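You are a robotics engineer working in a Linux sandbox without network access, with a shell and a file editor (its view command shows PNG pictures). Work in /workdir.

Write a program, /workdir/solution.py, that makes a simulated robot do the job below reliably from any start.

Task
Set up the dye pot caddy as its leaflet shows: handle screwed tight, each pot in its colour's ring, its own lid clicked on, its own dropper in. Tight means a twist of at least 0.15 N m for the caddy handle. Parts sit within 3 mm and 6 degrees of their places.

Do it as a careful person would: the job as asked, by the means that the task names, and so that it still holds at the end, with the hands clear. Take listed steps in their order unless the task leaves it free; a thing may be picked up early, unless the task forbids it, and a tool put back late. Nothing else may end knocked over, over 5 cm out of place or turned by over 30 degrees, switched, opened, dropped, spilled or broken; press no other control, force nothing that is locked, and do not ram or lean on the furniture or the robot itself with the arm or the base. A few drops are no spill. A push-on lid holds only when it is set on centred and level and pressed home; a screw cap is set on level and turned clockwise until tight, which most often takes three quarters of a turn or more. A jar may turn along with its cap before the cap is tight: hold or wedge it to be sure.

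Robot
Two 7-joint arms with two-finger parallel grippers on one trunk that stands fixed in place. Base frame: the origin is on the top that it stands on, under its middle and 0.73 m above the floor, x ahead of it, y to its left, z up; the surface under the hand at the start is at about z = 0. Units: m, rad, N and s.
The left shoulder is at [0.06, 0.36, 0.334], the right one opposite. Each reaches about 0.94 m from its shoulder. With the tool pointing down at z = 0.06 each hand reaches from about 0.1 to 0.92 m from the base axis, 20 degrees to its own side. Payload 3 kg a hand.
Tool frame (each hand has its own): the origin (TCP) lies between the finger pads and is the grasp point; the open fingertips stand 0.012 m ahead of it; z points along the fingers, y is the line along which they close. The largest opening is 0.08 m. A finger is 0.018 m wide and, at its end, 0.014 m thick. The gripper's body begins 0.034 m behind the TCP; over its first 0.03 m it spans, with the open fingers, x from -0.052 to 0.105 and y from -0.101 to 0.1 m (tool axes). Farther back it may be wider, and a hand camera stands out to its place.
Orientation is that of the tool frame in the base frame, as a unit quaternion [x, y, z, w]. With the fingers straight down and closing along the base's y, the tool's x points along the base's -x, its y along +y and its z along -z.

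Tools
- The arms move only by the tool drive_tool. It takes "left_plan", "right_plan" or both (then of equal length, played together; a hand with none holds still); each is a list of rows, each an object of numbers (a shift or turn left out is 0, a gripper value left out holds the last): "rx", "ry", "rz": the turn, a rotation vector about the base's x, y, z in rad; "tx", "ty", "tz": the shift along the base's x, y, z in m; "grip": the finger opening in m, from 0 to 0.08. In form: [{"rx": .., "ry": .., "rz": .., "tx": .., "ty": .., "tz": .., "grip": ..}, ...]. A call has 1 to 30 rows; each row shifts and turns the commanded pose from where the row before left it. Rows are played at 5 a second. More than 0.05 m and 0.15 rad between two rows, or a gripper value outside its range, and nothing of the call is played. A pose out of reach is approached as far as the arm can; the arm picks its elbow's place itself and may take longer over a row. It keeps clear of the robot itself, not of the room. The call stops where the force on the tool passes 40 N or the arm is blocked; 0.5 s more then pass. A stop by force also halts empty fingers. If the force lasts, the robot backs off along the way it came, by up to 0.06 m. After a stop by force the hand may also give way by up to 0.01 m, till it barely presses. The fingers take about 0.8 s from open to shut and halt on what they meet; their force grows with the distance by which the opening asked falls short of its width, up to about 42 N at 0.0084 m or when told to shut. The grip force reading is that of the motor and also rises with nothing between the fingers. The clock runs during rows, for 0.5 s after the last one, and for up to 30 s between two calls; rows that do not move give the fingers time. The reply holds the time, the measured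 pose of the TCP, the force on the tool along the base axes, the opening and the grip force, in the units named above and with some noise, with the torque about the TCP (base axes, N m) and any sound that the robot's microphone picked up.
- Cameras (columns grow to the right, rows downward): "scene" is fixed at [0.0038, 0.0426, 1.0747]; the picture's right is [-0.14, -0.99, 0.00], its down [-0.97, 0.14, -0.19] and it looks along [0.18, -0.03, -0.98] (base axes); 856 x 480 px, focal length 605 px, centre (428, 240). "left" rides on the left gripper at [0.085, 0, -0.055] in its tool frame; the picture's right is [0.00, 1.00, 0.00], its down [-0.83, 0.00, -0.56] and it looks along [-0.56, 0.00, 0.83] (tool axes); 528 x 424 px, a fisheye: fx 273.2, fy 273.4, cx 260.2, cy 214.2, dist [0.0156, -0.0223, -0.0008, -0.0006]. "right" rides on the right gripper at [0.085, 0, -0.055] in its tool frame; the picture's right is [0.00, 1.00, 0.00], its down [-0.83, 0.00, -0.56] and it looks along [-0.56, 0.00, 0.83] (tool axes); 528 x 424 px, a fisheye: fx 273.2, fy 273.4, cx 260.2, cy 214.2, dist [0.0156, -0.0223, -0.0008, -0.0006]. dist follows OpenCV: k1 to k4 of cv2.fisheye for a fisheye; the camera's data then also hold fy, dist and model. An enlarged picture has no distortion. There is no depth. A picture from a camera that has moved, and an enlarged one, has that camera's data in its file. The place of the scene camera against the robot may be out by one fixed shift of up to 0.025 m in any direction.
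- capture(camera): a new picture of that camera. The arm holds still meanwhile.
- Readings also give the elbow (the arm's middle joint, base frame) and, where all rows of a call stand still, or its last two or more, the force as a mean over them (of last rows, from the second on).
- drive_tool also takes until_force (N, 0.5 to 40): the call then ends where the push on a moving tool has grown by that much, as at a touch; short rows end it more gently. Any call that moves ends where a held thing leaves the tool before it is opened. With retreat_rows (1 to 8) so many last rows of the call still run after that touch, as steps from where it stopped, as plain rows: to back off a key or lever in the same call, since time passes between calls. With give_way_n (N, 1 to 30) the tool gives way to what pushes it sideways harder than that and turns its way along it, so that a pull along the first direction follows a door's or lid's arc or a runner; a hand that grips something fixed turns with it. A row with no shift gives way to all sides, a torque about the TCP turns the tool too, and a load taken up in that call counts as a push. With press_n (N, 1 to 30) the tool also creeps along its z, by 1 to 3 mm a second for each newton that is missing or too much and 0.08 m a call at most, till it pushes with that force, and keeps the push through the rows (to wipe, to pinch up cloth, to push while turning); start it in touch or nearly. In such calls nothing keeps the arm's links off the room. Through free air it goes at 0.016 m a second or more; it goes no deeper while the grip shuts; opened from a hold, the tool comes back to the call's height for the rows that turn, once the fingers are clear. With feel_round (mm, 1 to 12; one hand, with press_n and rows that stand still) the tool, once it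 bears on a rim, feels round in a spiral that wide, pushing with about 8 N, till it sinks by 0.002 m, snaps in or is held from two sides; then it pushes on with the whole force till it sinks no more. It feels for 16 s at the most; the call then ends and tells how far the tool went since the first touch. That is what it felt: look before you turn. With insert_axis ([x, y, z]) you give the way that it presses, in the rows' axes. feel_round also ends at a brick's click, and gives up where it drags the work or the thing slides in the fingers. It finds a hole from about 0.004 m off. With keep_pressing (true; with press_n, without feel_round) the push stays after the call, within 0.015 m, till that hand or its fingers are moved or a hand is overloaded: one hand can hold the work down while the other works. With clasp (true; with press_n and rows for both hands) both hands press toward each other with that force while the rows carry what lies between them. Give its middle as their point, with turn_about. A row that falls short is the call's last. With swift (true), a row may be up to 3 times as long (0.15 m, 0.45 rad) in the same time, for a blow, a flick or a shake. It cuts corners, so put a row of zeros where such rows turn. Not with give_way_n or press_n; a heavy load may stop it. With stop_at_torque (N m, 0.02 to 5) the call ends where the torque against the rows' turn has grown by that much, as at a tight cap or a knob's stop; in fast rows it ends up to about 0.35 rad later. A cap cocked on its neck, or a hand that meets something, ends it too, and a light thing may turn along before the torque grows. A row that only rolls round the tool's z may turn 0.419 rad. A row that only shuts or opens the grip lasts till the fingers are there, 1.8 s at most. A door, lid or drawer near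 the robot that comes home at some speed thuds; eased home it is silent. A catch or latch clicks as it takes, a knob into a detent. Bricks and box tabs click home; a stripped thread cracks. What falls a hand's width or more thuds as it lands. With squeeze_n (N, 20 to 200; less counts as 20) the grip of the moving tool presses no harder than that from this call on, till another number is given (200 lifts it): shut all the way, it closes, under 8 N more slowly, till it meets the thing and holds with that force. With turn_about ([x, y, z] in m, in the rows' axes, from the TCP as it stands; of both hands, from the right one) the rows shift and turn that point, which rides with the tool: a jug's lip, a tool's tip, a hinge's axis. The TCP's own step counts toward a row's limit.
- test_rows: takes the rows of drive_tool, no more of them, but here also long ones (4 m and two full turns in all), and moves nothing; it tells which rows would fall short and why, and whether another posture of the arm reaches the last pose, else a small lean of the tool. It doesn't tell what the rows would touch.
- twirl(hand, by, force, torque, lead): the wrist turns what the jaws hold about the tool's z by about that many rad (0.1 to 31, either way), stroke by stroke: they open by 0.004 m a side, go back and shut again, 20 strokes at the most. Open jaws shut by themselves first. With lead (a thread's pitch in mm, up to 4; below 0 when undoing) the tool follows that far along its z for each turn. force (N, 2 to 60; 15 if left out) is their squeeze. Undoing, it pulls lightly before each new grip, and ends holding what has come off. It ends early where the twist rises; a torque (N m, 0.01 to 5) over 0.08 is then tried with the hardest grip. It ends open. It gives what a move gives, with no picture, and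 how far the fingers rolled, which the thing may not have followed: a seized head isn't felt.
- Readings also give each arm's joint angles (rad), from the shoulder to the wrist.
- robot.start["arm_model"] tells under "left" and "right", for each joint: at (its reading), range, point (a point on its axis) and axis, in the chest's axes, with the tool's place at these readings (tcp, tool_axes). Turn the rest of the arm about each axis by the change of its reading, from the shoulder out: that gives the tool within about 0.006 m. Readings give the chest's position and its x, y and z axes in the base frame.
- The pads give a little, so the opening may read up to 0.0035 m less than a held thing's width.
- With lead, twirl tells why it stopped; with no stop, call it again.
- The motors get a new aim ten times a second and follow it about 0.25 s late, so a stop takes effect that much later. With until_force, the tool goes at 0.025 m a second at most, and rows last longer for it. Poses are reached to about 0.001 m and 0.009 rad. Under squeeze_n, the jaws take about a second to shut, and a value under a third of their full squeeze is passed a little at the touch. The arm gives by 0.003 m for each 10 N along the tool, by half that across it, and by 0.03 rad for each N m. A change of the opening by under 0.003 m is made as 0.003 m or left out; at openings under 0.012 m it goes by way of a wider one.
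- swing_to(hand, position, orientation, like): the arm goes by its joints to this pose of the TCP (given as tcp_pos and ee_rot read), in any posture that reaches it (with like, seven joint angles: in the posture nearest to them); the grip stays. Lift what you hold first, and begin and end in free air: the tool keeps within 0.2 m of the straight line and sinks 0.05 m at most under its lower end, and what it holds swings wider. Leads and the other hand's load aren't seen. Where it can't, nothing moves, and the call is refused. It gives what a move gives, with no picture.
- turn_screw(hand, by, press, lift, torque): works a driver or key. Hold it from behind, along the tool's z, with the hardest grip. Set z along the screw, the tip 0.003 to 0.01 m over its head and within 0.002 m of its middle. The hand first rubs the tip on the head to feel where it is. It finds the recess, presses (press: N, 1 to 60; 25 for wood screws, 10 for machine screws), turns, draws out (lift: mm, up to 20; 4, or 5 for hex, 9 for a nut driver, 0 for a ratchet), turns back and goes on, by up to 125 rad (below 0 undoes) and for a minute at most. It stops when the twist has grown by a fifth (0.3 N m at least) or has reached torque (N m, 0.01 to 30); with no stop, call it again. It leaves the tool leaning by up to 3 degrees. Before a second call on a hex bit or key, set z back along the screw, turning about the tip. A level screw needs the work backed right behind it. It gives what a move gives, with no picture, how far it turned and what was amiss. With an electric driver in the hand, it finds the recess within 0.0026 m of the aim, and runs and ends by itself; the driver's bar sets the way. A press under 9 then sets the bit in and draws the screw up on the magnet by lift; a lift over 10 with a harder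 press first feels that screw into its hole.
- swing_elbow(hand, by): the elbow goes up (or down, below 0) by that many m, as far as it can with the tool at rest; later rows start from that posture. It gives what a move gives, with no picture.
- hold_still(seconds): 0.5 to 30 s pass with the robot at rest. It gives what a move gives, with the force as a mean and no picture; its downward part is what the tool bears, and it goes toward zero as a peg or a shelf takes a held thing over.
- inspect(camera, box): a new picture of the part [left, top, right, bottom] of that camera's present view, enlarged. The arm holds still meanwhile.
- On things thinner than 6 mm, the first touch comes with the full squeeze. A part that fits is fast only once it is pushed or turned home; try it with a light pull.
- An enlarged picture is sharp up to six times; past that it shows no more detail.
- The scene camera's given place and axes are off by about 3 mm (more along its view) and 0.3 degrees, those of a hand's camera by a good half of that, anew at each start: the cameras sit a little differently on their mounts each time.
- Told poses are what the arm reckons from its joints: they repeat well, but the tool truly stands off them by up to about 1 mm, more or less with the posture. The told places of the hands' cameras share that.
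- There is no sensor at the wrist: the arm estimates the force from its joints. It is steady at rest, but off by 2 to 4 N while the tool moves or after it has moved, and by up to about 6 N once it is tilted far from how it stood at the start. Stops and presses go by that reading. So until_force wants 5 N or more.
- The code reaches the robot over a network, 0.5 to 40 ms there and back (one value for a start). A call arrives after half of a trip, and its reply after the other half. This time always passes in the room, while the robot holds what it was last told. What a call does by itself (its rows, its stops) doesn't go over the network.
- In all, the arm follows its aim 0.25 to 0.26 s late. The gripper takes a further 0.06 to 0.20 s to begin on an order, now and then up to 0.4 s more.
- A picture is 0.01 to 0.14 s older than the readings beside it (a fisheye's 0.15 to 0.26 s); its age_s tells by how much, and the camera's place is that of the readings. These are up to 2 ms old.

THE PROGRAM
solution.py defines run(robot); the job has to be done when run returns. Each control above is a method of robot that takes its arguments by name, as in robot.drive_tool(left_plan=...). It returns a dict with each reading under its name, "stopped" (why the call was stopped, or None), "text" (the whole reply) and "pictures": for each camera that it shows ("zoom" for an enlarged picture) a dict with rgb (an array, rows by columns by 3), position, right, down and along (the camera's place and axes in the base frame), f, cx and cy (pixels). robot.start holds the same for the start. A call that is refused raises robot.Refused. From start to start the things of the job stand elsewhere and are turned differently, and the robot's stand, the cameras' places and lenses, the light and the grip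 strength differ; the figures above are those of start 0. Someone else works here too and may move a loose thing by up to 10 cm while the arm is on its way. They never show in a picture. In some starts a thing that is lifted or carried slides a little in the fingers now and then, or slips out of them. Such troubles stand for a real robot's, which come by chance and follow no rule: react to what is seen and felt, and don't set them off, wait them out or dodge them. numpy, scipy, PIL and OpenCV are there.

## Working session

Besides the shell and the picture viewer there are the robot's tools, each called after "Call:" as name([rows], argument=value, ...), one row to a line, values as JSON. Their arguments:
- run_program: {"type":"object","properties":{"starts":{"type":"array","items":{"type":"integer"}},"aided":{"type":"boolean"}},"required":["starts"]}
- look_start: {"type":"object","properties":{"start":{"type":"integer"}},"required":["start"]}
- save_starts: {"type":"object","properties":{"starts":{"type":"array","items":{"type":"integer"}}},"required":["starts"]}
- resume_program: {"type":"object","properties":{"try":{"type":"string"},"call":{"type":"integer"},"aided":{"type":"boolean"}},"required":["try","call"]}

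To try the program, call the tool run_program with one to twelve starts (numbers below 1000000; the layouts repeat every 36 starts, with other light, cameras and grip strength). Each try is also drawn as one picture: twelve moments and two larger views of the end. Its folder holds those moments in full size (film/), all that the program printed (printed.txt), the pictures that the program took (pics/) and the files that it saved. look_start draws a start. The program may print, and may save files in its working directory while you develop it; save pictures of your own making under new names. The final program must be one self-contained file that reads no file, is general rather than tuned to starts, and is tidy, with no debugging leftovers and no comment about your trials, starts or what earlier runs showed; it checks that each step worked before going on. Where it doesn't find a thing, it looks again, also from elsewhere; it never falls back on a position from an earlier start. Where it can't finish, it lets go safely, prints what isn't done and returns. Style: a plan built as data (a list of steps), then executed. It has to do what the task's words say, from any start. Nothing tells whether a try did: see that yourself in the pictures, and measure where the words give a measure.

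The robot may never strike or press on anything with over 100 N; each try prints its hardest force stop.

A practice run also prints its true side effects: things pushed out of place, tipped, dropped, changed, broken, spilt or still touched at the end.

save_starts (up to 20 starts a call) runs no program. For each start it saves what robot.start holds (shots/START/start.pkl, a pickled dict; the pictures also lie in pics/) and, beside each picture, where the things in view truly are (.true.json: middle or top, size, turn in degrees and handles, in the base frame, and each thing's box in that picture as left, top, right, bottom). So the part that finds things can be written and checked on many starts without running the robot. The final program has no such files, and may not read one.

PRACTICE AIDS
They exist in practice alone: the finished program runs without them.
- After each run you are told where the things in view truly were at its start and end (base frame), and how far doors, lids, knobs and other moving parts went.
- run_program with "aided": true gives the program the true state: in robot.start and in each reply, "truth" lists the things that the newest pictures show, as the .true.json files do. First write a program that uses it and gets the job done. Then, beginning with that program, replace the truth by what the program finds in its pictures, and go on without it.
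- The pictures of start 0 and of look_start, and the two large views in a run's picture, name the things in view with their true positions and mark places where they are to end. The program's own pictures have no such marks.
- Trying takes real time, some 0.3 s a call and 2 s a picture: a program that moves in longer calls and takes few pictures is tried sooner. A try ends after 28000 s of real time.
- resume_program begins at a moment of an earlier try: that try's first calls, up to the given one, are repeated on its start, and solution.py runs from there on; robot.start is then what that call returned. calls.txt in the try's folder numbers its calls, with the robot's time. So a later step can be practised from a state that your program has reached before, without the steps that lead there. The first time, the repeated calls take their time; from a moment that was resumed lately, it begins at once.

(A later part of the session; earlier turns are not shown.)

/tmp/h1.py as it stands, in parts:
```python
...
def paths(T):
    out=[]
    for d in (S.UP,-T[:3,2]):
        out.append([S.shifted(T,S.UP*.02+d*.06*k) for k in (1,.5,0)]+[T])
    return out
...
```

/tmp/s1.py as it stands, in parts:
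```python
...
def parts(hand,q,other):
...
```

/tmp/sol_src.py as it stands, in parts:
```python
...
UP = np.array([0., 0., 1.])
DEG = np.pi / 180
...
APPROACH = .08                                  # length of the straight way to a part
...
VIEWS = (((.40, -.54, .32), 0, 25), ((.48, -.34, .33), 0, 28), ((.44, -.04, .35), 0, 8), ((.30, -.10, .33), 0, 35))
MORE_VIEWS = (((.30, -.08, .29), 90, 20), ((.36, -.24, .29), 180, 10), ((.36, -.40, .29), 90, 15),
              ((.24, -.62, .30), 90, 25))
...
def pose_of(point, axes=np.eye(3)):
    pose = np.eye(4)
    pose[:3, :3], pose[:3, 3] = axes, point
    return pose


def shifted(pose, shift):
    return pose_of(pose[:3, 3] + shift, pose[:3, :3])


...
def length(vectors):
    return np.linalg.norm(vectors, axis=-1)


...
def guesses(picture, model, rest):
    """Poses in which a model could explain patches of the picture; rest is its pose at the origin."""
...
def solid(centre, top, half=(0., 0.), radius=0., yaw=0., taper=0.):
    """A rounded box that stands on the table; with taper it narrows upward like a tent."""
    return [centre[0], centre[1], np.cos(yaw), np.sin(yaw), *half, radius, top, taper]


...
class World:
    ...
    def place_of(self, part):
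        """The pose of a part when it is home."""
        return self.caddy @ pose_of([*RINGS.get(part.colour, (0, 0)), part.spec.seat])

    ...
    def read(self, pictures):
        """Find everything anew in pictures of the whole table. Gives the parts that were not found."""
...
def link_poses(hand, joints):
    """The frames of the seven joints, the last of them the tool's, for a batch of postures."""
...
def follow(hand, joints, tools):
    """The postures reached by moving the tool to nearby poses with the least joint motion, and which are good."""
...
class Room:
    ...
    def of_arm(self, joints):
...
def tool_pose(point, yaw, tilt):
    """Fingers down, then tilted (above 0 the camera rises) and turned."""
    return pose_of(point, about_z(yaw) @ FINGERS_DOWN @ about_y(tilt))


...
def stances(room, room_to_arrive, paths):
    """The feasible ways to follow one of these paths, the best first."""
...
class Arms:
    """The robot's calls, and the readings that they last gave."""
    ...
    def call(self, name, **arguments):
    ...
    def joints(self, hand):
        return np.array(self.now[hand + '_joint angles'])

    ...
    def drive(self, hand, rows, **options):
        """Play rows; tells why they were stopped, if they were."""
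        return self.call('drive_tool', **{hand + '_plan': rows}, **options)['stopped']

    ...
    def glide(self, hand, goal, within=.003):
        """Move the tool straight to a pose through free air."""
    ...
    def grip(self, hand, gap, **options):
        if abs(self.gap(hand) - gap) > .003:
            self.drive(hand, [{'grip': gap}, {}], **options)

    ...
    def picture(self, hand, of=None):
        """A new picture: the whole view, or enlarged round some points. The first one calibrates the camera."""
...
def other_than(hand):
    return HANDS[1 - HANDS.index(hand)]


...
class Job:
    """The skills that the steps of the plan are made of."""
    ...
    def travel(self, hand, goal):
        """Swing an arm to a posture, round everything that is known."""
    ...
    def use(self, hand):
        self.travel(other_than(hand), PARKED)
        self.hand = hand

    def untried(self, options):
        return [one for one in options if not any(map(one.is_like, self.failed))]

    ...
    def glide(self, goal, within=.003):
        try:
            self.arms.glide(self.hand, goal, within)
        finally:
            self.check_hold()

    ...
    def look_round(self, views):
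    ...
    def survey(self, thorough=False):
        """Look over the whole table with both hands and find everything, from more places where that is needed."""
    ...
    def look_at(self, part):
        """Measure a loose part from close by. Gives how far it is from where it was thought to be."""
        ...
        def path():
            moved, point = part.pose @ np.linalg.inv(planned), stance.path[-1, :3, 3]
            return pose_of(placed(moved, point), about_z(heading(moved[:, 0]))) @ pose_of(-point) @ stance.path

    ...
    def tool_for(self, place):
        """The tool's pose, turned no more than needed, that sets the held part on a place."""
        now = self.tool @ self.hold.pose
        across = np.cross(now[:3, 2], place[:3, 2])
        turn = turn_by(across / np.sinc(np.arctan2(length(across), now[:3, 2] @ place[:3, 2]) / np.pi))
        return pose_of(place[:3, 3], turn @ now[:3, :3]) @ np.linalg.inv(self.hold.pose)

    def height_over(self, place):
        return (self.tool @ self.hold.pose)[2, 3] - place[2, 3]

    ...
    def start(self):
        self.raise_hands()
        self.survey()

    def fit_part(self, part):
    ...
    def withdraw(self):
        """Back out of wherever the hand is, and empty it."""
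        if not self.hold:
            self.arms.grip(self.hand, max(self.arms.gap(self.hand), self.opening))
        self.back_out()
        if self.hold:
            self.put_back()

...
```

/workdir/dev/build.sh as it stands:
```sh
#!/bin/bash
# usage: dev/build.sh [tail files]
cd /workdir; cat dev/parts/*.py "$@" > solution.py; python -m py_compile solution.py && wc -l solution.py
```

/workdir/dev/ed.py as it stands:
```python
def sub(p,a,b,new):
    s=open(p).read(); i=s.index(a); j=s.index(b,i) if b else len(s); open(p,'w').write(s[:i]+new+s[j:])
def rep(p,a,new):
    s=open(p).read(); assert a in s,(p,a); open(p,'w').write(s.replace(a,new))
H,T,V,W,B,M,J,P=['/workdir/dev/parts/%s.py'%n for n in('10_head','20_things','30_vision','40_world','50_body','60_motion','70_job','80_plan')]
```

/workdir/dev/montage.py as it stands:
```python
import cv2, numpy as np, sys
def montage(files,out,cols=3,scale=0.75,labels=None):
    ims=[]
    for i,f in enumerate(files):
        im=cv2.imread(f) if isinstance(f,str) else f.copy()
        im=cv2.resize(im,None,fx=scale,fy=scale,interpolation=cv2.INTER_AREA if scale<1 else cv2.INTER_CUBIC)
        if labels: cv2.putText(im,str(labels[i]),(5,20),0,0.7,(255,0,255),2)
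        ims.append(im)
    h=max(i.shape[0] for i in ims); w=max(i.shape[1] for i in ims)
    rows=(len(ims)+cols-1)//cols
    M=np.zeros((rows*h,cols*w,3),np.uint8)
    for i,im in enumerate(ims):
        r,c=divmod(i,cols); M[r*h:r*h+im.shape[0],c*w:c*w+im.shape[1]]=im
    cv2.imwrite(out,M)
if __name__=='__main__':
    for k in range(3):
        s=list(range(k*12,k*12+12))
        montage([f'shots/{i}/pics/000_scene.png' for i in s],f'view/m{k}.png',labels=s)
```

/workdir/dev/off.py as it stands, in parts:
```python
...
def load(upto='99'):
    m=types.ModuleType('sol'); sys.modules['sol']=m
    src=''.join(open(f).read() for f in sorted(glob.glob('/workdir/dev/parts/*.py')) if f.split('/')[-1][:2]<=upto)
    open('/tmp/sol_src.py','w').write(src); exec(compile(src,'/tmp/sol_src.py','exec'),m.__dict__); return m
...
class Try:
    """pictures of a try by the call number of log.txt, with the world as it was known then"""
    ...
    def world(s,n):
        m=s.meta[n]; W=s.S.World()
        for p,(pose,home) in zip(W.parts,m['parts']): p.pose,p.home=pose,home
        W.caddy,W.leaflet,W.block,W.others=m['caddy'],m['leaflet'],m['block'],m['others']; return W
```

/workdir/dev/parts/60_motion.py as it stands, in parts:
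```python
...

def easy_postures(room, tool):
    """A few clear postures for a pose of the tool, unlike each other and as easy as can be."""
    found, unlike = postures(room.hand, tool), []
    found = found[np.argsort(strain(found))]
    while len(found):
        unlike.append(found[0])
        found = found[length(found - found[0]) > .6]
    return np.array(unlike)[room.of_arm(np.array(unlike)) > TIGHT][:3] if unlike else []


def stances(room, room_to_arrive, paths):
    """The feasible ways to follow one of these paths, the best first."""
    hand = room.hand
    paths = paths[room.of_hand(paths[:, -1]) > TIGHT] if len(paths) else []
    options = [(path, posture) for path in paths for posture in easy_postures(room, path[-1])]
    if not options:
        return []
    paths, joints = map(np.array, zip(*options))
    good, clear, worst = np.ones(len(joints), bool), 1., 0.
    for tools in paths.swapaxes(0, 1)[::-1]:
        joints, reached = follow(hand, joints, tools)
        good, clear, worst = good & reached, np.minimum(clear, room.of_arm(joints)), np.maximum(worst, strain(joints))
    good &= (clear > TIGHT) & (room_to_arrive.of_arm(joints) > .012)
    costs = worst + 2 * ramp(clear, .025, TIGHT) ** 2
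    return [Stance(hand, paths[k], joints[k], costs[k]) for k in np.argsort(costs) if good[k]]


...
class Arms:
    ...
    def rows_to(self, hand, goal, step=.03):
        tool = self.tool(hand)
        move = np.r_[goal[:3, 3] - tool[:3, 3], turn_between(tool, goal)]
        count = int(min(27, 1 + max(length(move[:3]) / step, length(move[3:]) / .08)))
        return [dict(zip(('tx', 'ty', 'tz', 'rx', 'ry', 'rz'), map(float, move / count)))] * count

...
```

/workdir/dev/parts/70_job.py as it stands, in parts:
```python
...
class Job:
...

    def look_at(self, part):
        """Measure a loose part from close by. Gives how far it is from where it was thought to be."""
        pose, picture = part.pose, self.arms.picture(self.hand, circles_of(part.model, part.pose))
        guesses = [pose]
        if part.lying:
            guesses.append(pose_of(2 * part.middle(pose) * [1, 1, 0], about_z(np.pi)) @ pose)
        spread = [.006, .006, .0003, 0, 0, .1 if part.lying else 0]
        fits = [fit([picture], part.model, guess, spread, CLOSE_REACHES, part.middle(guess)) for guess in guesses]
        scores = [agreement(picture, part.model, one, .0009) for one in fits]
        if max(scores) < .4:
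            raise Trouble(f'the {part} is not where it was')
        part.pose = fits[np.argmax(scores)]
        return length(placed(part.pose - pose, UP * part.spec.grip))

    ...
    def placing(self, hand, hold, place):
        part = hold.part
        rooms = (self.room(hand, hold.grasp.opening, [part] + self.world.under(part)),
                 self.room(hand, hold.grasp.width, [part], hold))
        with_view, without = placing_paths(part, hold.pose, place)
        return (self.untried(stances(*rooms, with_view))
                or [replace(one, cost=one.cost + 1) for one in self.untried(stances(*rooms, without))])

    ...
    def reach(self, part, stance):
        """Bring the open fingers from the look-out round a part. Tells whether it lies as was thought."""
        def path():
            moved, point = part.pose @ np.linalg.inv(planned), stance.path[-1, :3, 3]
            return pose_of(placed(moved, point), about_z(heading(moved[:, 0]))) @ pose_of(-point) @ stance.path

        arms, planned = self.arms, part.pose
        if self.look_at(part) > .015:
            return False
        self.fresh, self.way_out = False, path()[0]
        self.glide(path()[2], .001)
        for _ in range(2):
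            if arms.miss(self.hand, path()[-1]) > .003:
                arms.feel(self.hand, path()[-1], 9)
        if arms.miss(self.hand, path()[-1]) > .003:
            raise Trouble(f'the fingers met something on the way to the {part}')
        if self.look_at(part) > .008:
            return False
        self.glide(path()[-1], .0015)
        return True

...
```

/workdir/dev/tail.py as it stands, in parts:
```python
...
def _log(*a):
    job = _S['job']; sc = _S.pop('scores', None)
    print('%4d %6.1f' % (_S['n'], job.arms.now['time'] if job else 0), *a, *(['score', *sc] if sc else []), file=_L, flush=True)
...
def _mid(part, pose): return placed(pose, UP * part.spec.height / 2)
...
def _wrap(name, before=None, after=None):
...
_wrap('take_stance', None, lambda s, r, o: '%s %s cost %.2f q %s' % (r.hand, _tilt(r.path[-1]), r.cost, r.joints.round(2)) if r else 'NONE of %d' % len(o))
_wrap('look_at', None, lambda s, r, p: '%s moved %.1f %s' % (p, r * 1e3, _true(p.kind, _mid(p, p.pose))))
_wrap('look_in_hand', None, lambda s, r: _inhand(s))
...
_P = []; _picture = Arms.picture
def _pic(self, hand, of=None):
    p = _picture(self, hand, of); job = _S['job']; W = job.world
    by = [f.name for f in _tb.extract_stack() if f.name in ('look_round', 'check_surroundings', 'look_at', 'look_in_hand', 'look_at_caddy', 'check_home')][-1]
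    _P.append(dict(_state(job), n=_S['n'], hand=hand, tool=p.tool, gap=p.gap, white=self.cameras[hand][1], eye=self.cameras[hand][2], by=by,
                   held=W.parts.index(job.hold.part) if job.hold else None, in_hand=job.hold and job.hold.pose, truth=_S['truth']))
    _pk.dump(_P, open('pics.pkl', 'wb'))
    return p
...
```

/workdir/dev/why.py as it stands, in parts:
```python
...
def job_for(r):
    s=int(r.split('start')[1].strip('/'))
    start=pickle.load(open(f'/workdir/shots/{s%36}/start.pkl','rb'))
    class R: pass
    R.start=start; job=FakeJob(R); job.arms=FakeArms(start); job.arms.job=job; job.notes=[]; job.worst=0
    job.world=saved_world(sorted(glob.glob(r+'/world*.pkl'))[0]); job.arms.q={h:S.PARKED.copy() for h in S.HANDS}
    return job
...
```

View /workdir/view/a.png

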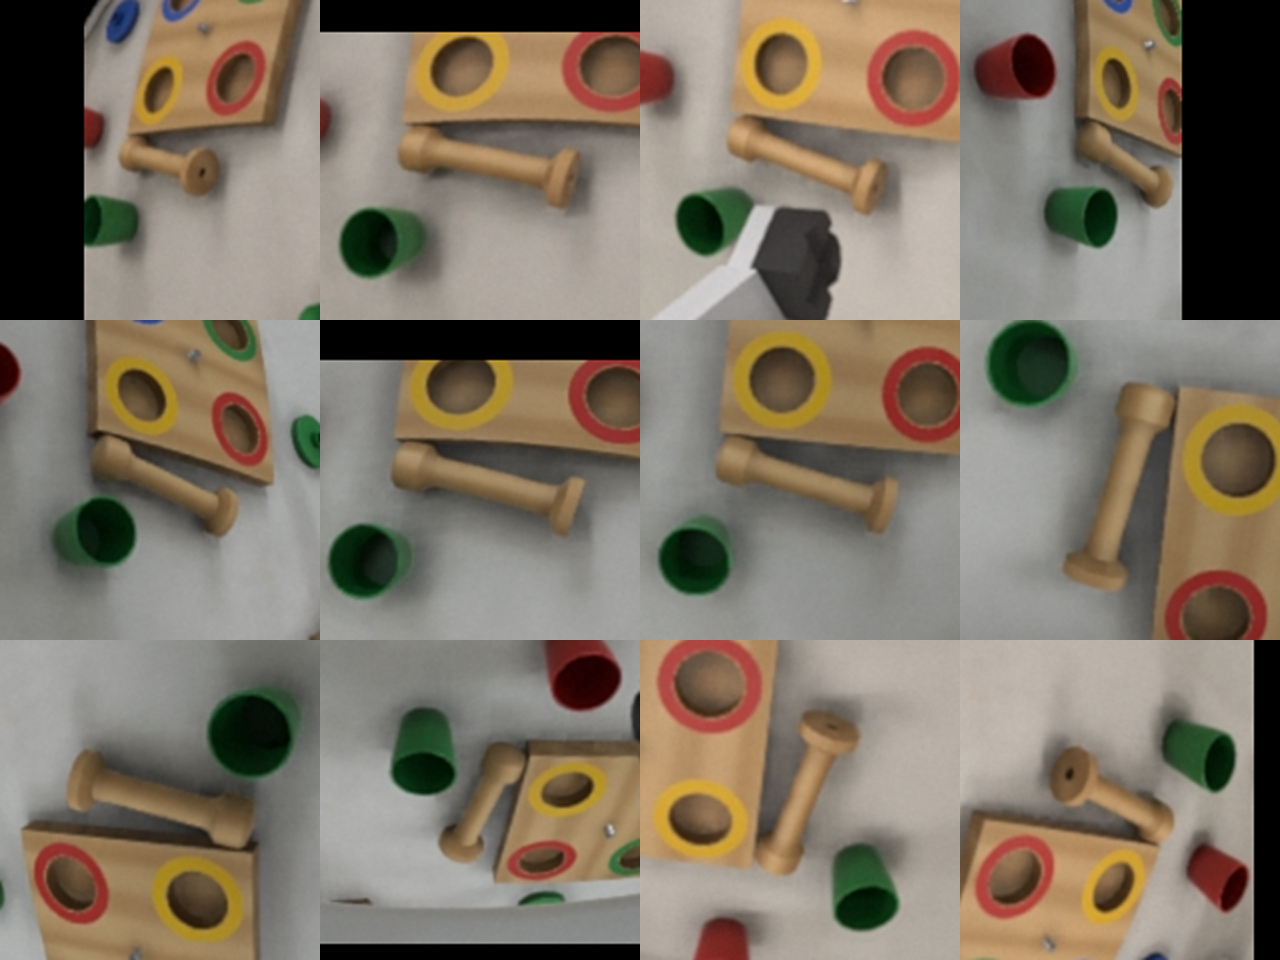

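```bash
cd /workdir && cat > /tmp/v.py <<'E'
import sys; sys.path.insert(0,'/workdir/dev')
from off import *
S=load()
t=Try(S,'028_start242'); seen=set()
for n,m in t.meta.items():
    for x in m['truth']:
        if x['name']=='dye pot' and x.get('tilt',0)>10 and str(x['centre']) not in seen and len(seen)<4: seen.add(str(x['centre'])); print(n,x, [ (p[:3,2].round(2)) for p,h in m['parts'][1:2] if p is not None])
t=Try(S,'026_start183'); seen=set()
for n,m in t.meta.items():
    for x in m['truth']:
        if x['name']=='pot lid' and n>391 and x.get('tilt',0)>1 and str(x['centre']) not in seen and len(seen)<4: seen.add(str(x['centre'])); print(n,x)
E
python /tmp/v.py; sed -n '/^ 161 /,/^ 360 /p' runs/028_start242/log.txt | grep -E "red pot|survey|take_stance|put_down|====" | cut -c1-330 | tail -22
```

```text
167 {'name': 'dye pot', 'centre': [0.431, -0.163, 0.024], 'size': [0.052, 0.051, 0.058], 'yaw': -159.0, 'tilt': 87, 'foot_top_z': [-0.008, 0.057]} []
290 {'name': 'dye pot', 'centre': [0.392, -0.175, 0.094], 'size': [0.052, 0.051, 0.058], 'yaw': -159.0, 'tilt': 87, 'foot_top_z': [0.061, 0.128]} []
294 {'name': 'dye pot', 'centre': [0.341, -0.214, 0.187], 'size': [0.052, 0.051, 0.058], 'yaw': -159.0, 'tilt': 86, 'foot_top_z': [0.153, 0.22]} []
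308 {'name': 'dye pot', 'centre': [0.337, -0.217, 0.024], 'size': [0.052, 0.051, 0.058], 'yaw': -158.0, 'tilt': 87, 'foot_top_z': [-0.012, 0.061]} [array([ 0.34, -0.94,  0.07])]
397 {'name': 'pot lid', 'centre': [0.266, -0.065, 0.072], 'size': [0.058, 0.058, 0.022], 'yaw': 171.0, 'tilt': 22, 'foot_top_z': [0.047, 0.098]}
473 {'name': 'pot lid', 'centre': [0.266, -0.066, 0.072], 'size': [0.058, 0.058, 0.022], 'yaw': 171.0, 'tilt': 22, 'foot_top_z': [0.047, 0.098]}
 256  413.3 take_stance left yaw -22 tilt 10 roll 0 cost 0.96 q [ 0.08  0.1  -0.19  2.54 -0.11  0.66 -0.41] 
 268  427.4 take_stance left yaw -100 tilt 10 roll -0 cost 0.48 q [ 0.88  0.    0.25  2.43 -0.13  0.86 -0.52] 
 278  437.6 fit_part ========== red pot
 278  437.6 take red pot 6 options
 281  444.1 take_stance left yaw -70 tilt 0 roll 30 cost 3.09 q [ 1.29  0.62 -0.19  1.85 -0.63  0.73  0.4 ] 
 284  445.1 look_at red pot moved 2.0 ERR [-2.1 -0.8  2.1] tilt 87  score 0.65 0.54
 287  450.1 look_at red pot moved 1.4 ERR [-1.7 -2.1  1.9] tilt 87  score 0.66 0.57
 290  453.6 put_down [ 0.3303 -0.1872  0.024 ]
 292  454.9 take_stance left yaw -70 tilt 0 roll 30 cost 0.96 q [ 1.33  0.5  -0.1   1.76 -0.58  0.98  0.38] 
 299  462.9 take red pot 15 options
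 306  478.4 take_stance right yaw -70 tilt 45 roll 0 cost 1.01 q [-0.08  0.13  0.03  2.73  0.96  0.92  0.32] 
 309  479.4 look_at red pot moved 3.4 ERR [ 1.  -0.2  2.3] tilt 87  score 0.94 0.51
 312  484.4 look_at red pot moved 0.4 ERR [0.7 0.  2.3] tilt 87  score 0.95 0.40
 315  487.7 put_down [ 0.34   -0.2144  0.    ]
 317  494.1 take_stance right yaw -195 tilt -41 roll 0 cost 0.36 q [ 0.15 -0.09  0.13  2.56  0.36  1.33 -2.81] 
 325  503.0 take red pot 1993 options
 328  516.3 take_stance right yaw 38 tilt 10 roll 0 cost 1.14 q [ 0.44 -0.13  0.06  2.83 -0.03  0.61 -0.13] 
 331  517.3 look_at red pot moved 2.7 ERR [-0.7 -0.5  0.2] tilt 0  score 0.91
 334  522.3 look_at red pot moved 0.5 ERR [-0.7 -0.3  0.6] tilt 0  score 0.87
 340  529.4 take_stance right yaw 81 tilt 10 roll -0 cost 0.44 q [ 0.81  0.24  0.12  2.1  -0.13  0.96 -0.39] 
 350  539.1 fit_part ========== red lid
 354  548.1 take_stance right yaw -240 tilt -10 roll 0 cost 0.88 q [ 0.98  0.5   0.31  2.09 -0.03  0.46 -0.82] 
```

```bash
cd /workdir && python - <<'E'
import sys; sys.path.insert(0,'dev')
from ed import *
# no end-for-end guess between the fingers
rep(J,'''    def look_at(self, part):
        """Measure a loose part from close by. Gives how far it is from where it was thought to be."""''','''    def look_at(self, part, either_way=False):
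        """Measure a loose part from close by. Gives how far it is from where it was thought to be."""''')
rep(J,"        if part.lying:\n            guesses.append","        if part.lying and either_way:\n            guesses.append")
rep(J,"if self.look_at(part) > .015:","if self.look_at(part, either_way=True) > .015:")
# the way off a part is checked too
rep(M,'''def easy_postures(room, tool):''','''def way_off(tool):
    """Where the open tool goes to leave a part that it has set down."""
    upright = tool[2, 2] < -np.cos(42 * DEG) and abs(tool[2, 1]) < .1
    return shifted(tool, APPROACH * UP if upright else -.055 * tool[:3, 2])


def easy_postures(room, tool):''')
rep(M,'''def stances(room, room_to_arrive, paths):''','''def stances(room, room_to_arrive, paths, letting_go=False):''')
rep(M,'''    good, clear, worst = np.ones(len(joints), bool), 1., 0.
''','''    good, clear, worst = np.ones(len(joints), bool), 1., 0.
    if letting_go:
        after, good = follow(hand, joints, np.array([way_off(tool) for tool in paths[:, -1]]))
        clear = room.of_arm(after)
''')
rep(J,'''        return (self.untried(stances(*rooms, with_view))
                or [replace(one, cost=one.cost + 1) for one in self.untried(stances(*rooms, without))])''','''        return (self.untried(stances(*rooms, with_view, True))
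                or [replace(one, cost=one.cost + 1) for one in self.untried(stances(*rooms, without, True))])''')
rep(J,'''        tool = self.tool
        upright = tool[2, 2] < -np.cos(42 * DEG) and abs(tool[2, 1]) < .1
        self.way_out = shifted(tool, APPROACH * (UP if upright else -tool[:3, 2]))
''','''        self.way_out = way_off(self.tool)
''')
s=open('dev/tail.py').read()
s=s.replace("_wrap('look_at', None, lambda s, r, p:","_wrap('look_at', None, lambda s, r, p, *a:").replace("""by = [f.name for f in _tb.extract_stack() if f.name in ('look_round',""","""by = [f.name for f in _tb.extract_stack() if f.name in ('look_closely', 'look_round',""")
open('dev/tail.py','w').write(s)
E
cat > /tmp/v.py <<'E'
import sys; sys.path.insert(0,'/workdir/dev')
from why import *
job=job_for('runs/028_start236'); 
q=np.array([ 0.04,0.34,-0.05,2.05,-0.11,1.74,-3.24]); T=S.link_poses('right',q)[6,0]
for p in ([0.4426,-0.3885,0.082],[0.4919,-0.3797,0.1245]):
    q2,ok=S.follow('right',q[None],S.pose_of(p,T[:3,:3])[None]); r=job.room('right',.034,[job.world.handle]); print(ok,r.of_arm(q2),S.link_poses('right',q2)[3:,0,:3,3].round(3))
print(job.world.leaflet[:3,3],np.round(job.world.others[:2],3))
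E
python /tmp/v.py
cat dev/tail.py > dev/tail_drop.py; cat >> dev/tail_drop.py <<'E'

# ---- scripted drops
import json as _json
_D = {'plan': None, 'drops': []}
class Dropped(Trouble): pass
def _drop(job, velocity, phase):
    part, pose = job.hold.part, job.tool @ job.hold.pose
    row = dict(zip(('tx', 'ty', 'tz'), map(float, np.array(velocity) * .2)))
    opening = min(job.hold.grasp.width + .012, .08)
    job.hold = None; _D['plan'] = None
    job.arms.drive(job.hand, [dict(row, grip=opening), row, {}, {}])
    job.arms.call('hold_still', seconds=2.5)
    _D['last'] = dict(part=job.world.parts.index(part), name=str(part), pose=pose, phase=phase, n=_S['n'])
    _log('DROP', part, phase, pose[:3, 3])
    raise Dropped('dropped')
_swing = Arms.swing
def _sw(self, hand, joints):
    job = _S['job']
    if job.hold and hand == job.hand and _D['plan'] and _D['plan'][0] == 'swing':
        a = self.joints(hand); pts = link_poses(hand, np.linspace(a, joints, 21))[6][:, :3, 3]; way = length(np.diff(pts, axis=0)).sum()
        if way > .05:
            k = int(_D['plan'][1] * 17) + 1
            _swing(self, hand, a + (joints - a) * k / 20)
            v = (pts[k + 1] - pts[k]) * [1, 1, 0]
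            _drop(job, v / (length(v) + 1e-9) * .08, 'swing')
    _swing(self, hand, joints)
Arms.swing = _sw
_lower = Job.lower
def _lo(self, place, entry):
    if _D['plan']:
        h = entry + .01 + (self.height_over(place) - entry - .01) * _D['plan'][1]
        self.way_out = self.tool; self.glide(shifted(self.tool_for(place), UP * h), .006)
        _drop(self, [0, 0, 0], 'lower')
    _lower(self, place, entry)
Job.lower = _lo
_lih3 = Job.look_in_hand
def _l3(self):
    if _D['plan'] and _D['plan'][0] == 'lift':
        self.glide(shifted(self.tool, -UP * .05 * _D['plan'][1]), .006); _drop(self, [0, 0, .05], 'lift')
    _lih3(self)
Job.look_in_hand = _l3
def look_closely(self, point):
    pictures = []
    box = point + np.array(list(itertools.product((-.06, .06), repeat=3))) * [1, 1, .5]
    for yaws in np.reshape(np.arange(12) * 30 * DEG, (4, 3)):
        for hand, yaw in itertools.product((self.hand, other_than(self.hand)), yaws):
            tool = tool_pose(point * [1, 1, 0] + [-.07 * np.cos(yaw), -.07 * np.sin(yaw), .22], yaw, 0)
            room = self.room(hand, .08); found = [q for q in easy_postures(room, tool) if room.of_arm(q)[0] > .02]
            if found:
                with suppress(Blocked):
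                    self.use(hand); self.arms.grip(hand, .08); self.travel(hand, found[0])
                    pictures.append(self.arms.picture(hand, box)); break
    return pictures
_NAME = {'handle': 'caddy handle', 'pot': 'dye pot', 'lid': 'pot lid', 'dropper': 'dropper'}
def _try_drop(job, part, rnd):
    _D['plan'] = (rnd.choice(['lift', 'swing', 'lower'], p=[.15, .6, .25]), rnd.random()); _D['last'] = None
    try: job.fit_part(part)
    except Trouble as e: _log('trouble', e)
    _D['plan'] = None
    job.withdraw(); d = _D['last']
    if not d: return
    W = job.world; keep = list(W.others)
    W.others.append(solid(d['pose'][:2, 3], .09, radius=.1))
    n0 = len(_P); job.look_round(VIEWS); n1 = len(_P); job.look_round(MORE_VIEWS); n2 = len(_P)
    known = [_mid(p, W.place_of(p) if p.home else p.pose) for p in W.parts if p.kind == part.kind and (p.home or p.pose is not None)] + [np.array(x['true']['centre']) for x in _D['drops'] if x['true'] and W.parts[x['part']].kind == part.kind != 'handle']
    c = [t for m in _P[n0:] for t in m['truth'] if t['name'] == _NAME[part.kind] and all(length(np.array(t['centre']) - k) > .008 for k in known)]
    t = min(c, key=lambda t: length((np.array(t['centre']) - d['pose'][:3, 3])[:2]), default=None)
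    W.others = keep
    if t:
        W.others.append(solid(t['centre'], t['centre'][2] + .04, radius=.035 if part.kind in ('pot', 'lid') else .06))
        look_closely(job, np.array(t['centre']))
    d.update(true=t, pics=(n0, n1, n2, len(_P))); _D['drops'].append(d); _pk.dump(_D['drops'], open('drops.pkl', 'wb'))
    rel = t and (np.linalg.inv(W.caddy) @ [*t['centre'], 1])[:3]
    print('DROP %s %s z%.2f ->' % (part, d['phase'], d['pose'][2, 3]), t and 'moved %.2f z %.3f tilt %d %s' % (length((t['centre'] - d['pose'][:3, 3])[:2]), t['centre'][2], t['tilt'], 'board %.3f %.3f' % tuple(rel[:2]) if np.abs(rel[:2]).max() < .13 else ''))
    job.fresh = True
    return keep
def _run(robot):
    job = Job(robot); job.start(); W = job.world
    rnd = np.random.default_rng(int(robot.start['pictures']['scene']['rgb'].astype(int).sum()))
    keep = _try_drop(job, W.handle, rnd)
    job.survey()
    first = rnd.choice(['pot', 'lid', 'dropper'], p=[.3, .4, .3]); on = False
    for part in W.parts:
        on = on or part.kind == first
        if part.pose is None: continue
        try:
            if on: _try_drop(job, part, rnd)
            else: job.fit_part(part)
        except Trouble as e:
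            _log('trouble', e)
            try: job.withdraw()
            except Trouble: job.hold = None
            job.fresh = True
E
dev/build.sh dev/tail_drop.py
```

```text
[ True] [0.02279577] [[ 0.299 -0.355  0.556]
 [ 0.566 -0.364  0.268]
 [ 0.566 -0.364  0.268]
 [ 0.443 -0.389  0.082]]
[ True] [-0.00536588] [[ 0.305 -0.352  0.55 ]
 [ 0.616 -0.355  0.311]
 [ 0.616 -0.355  0.311]
 [ 0.492 -0.38   0.125]]
[ 5.25733077e-01 -8.78700262e-03  3.21539491e-04] [[ 0.661  0.996  1.     0.     0.135  0.4    0.003  0.265  0.51 ]
 [ 0.661 -0.954  1.     0.     0.135  0.4    0.003  0.265  0.51 ]]
1902 solution.py
```

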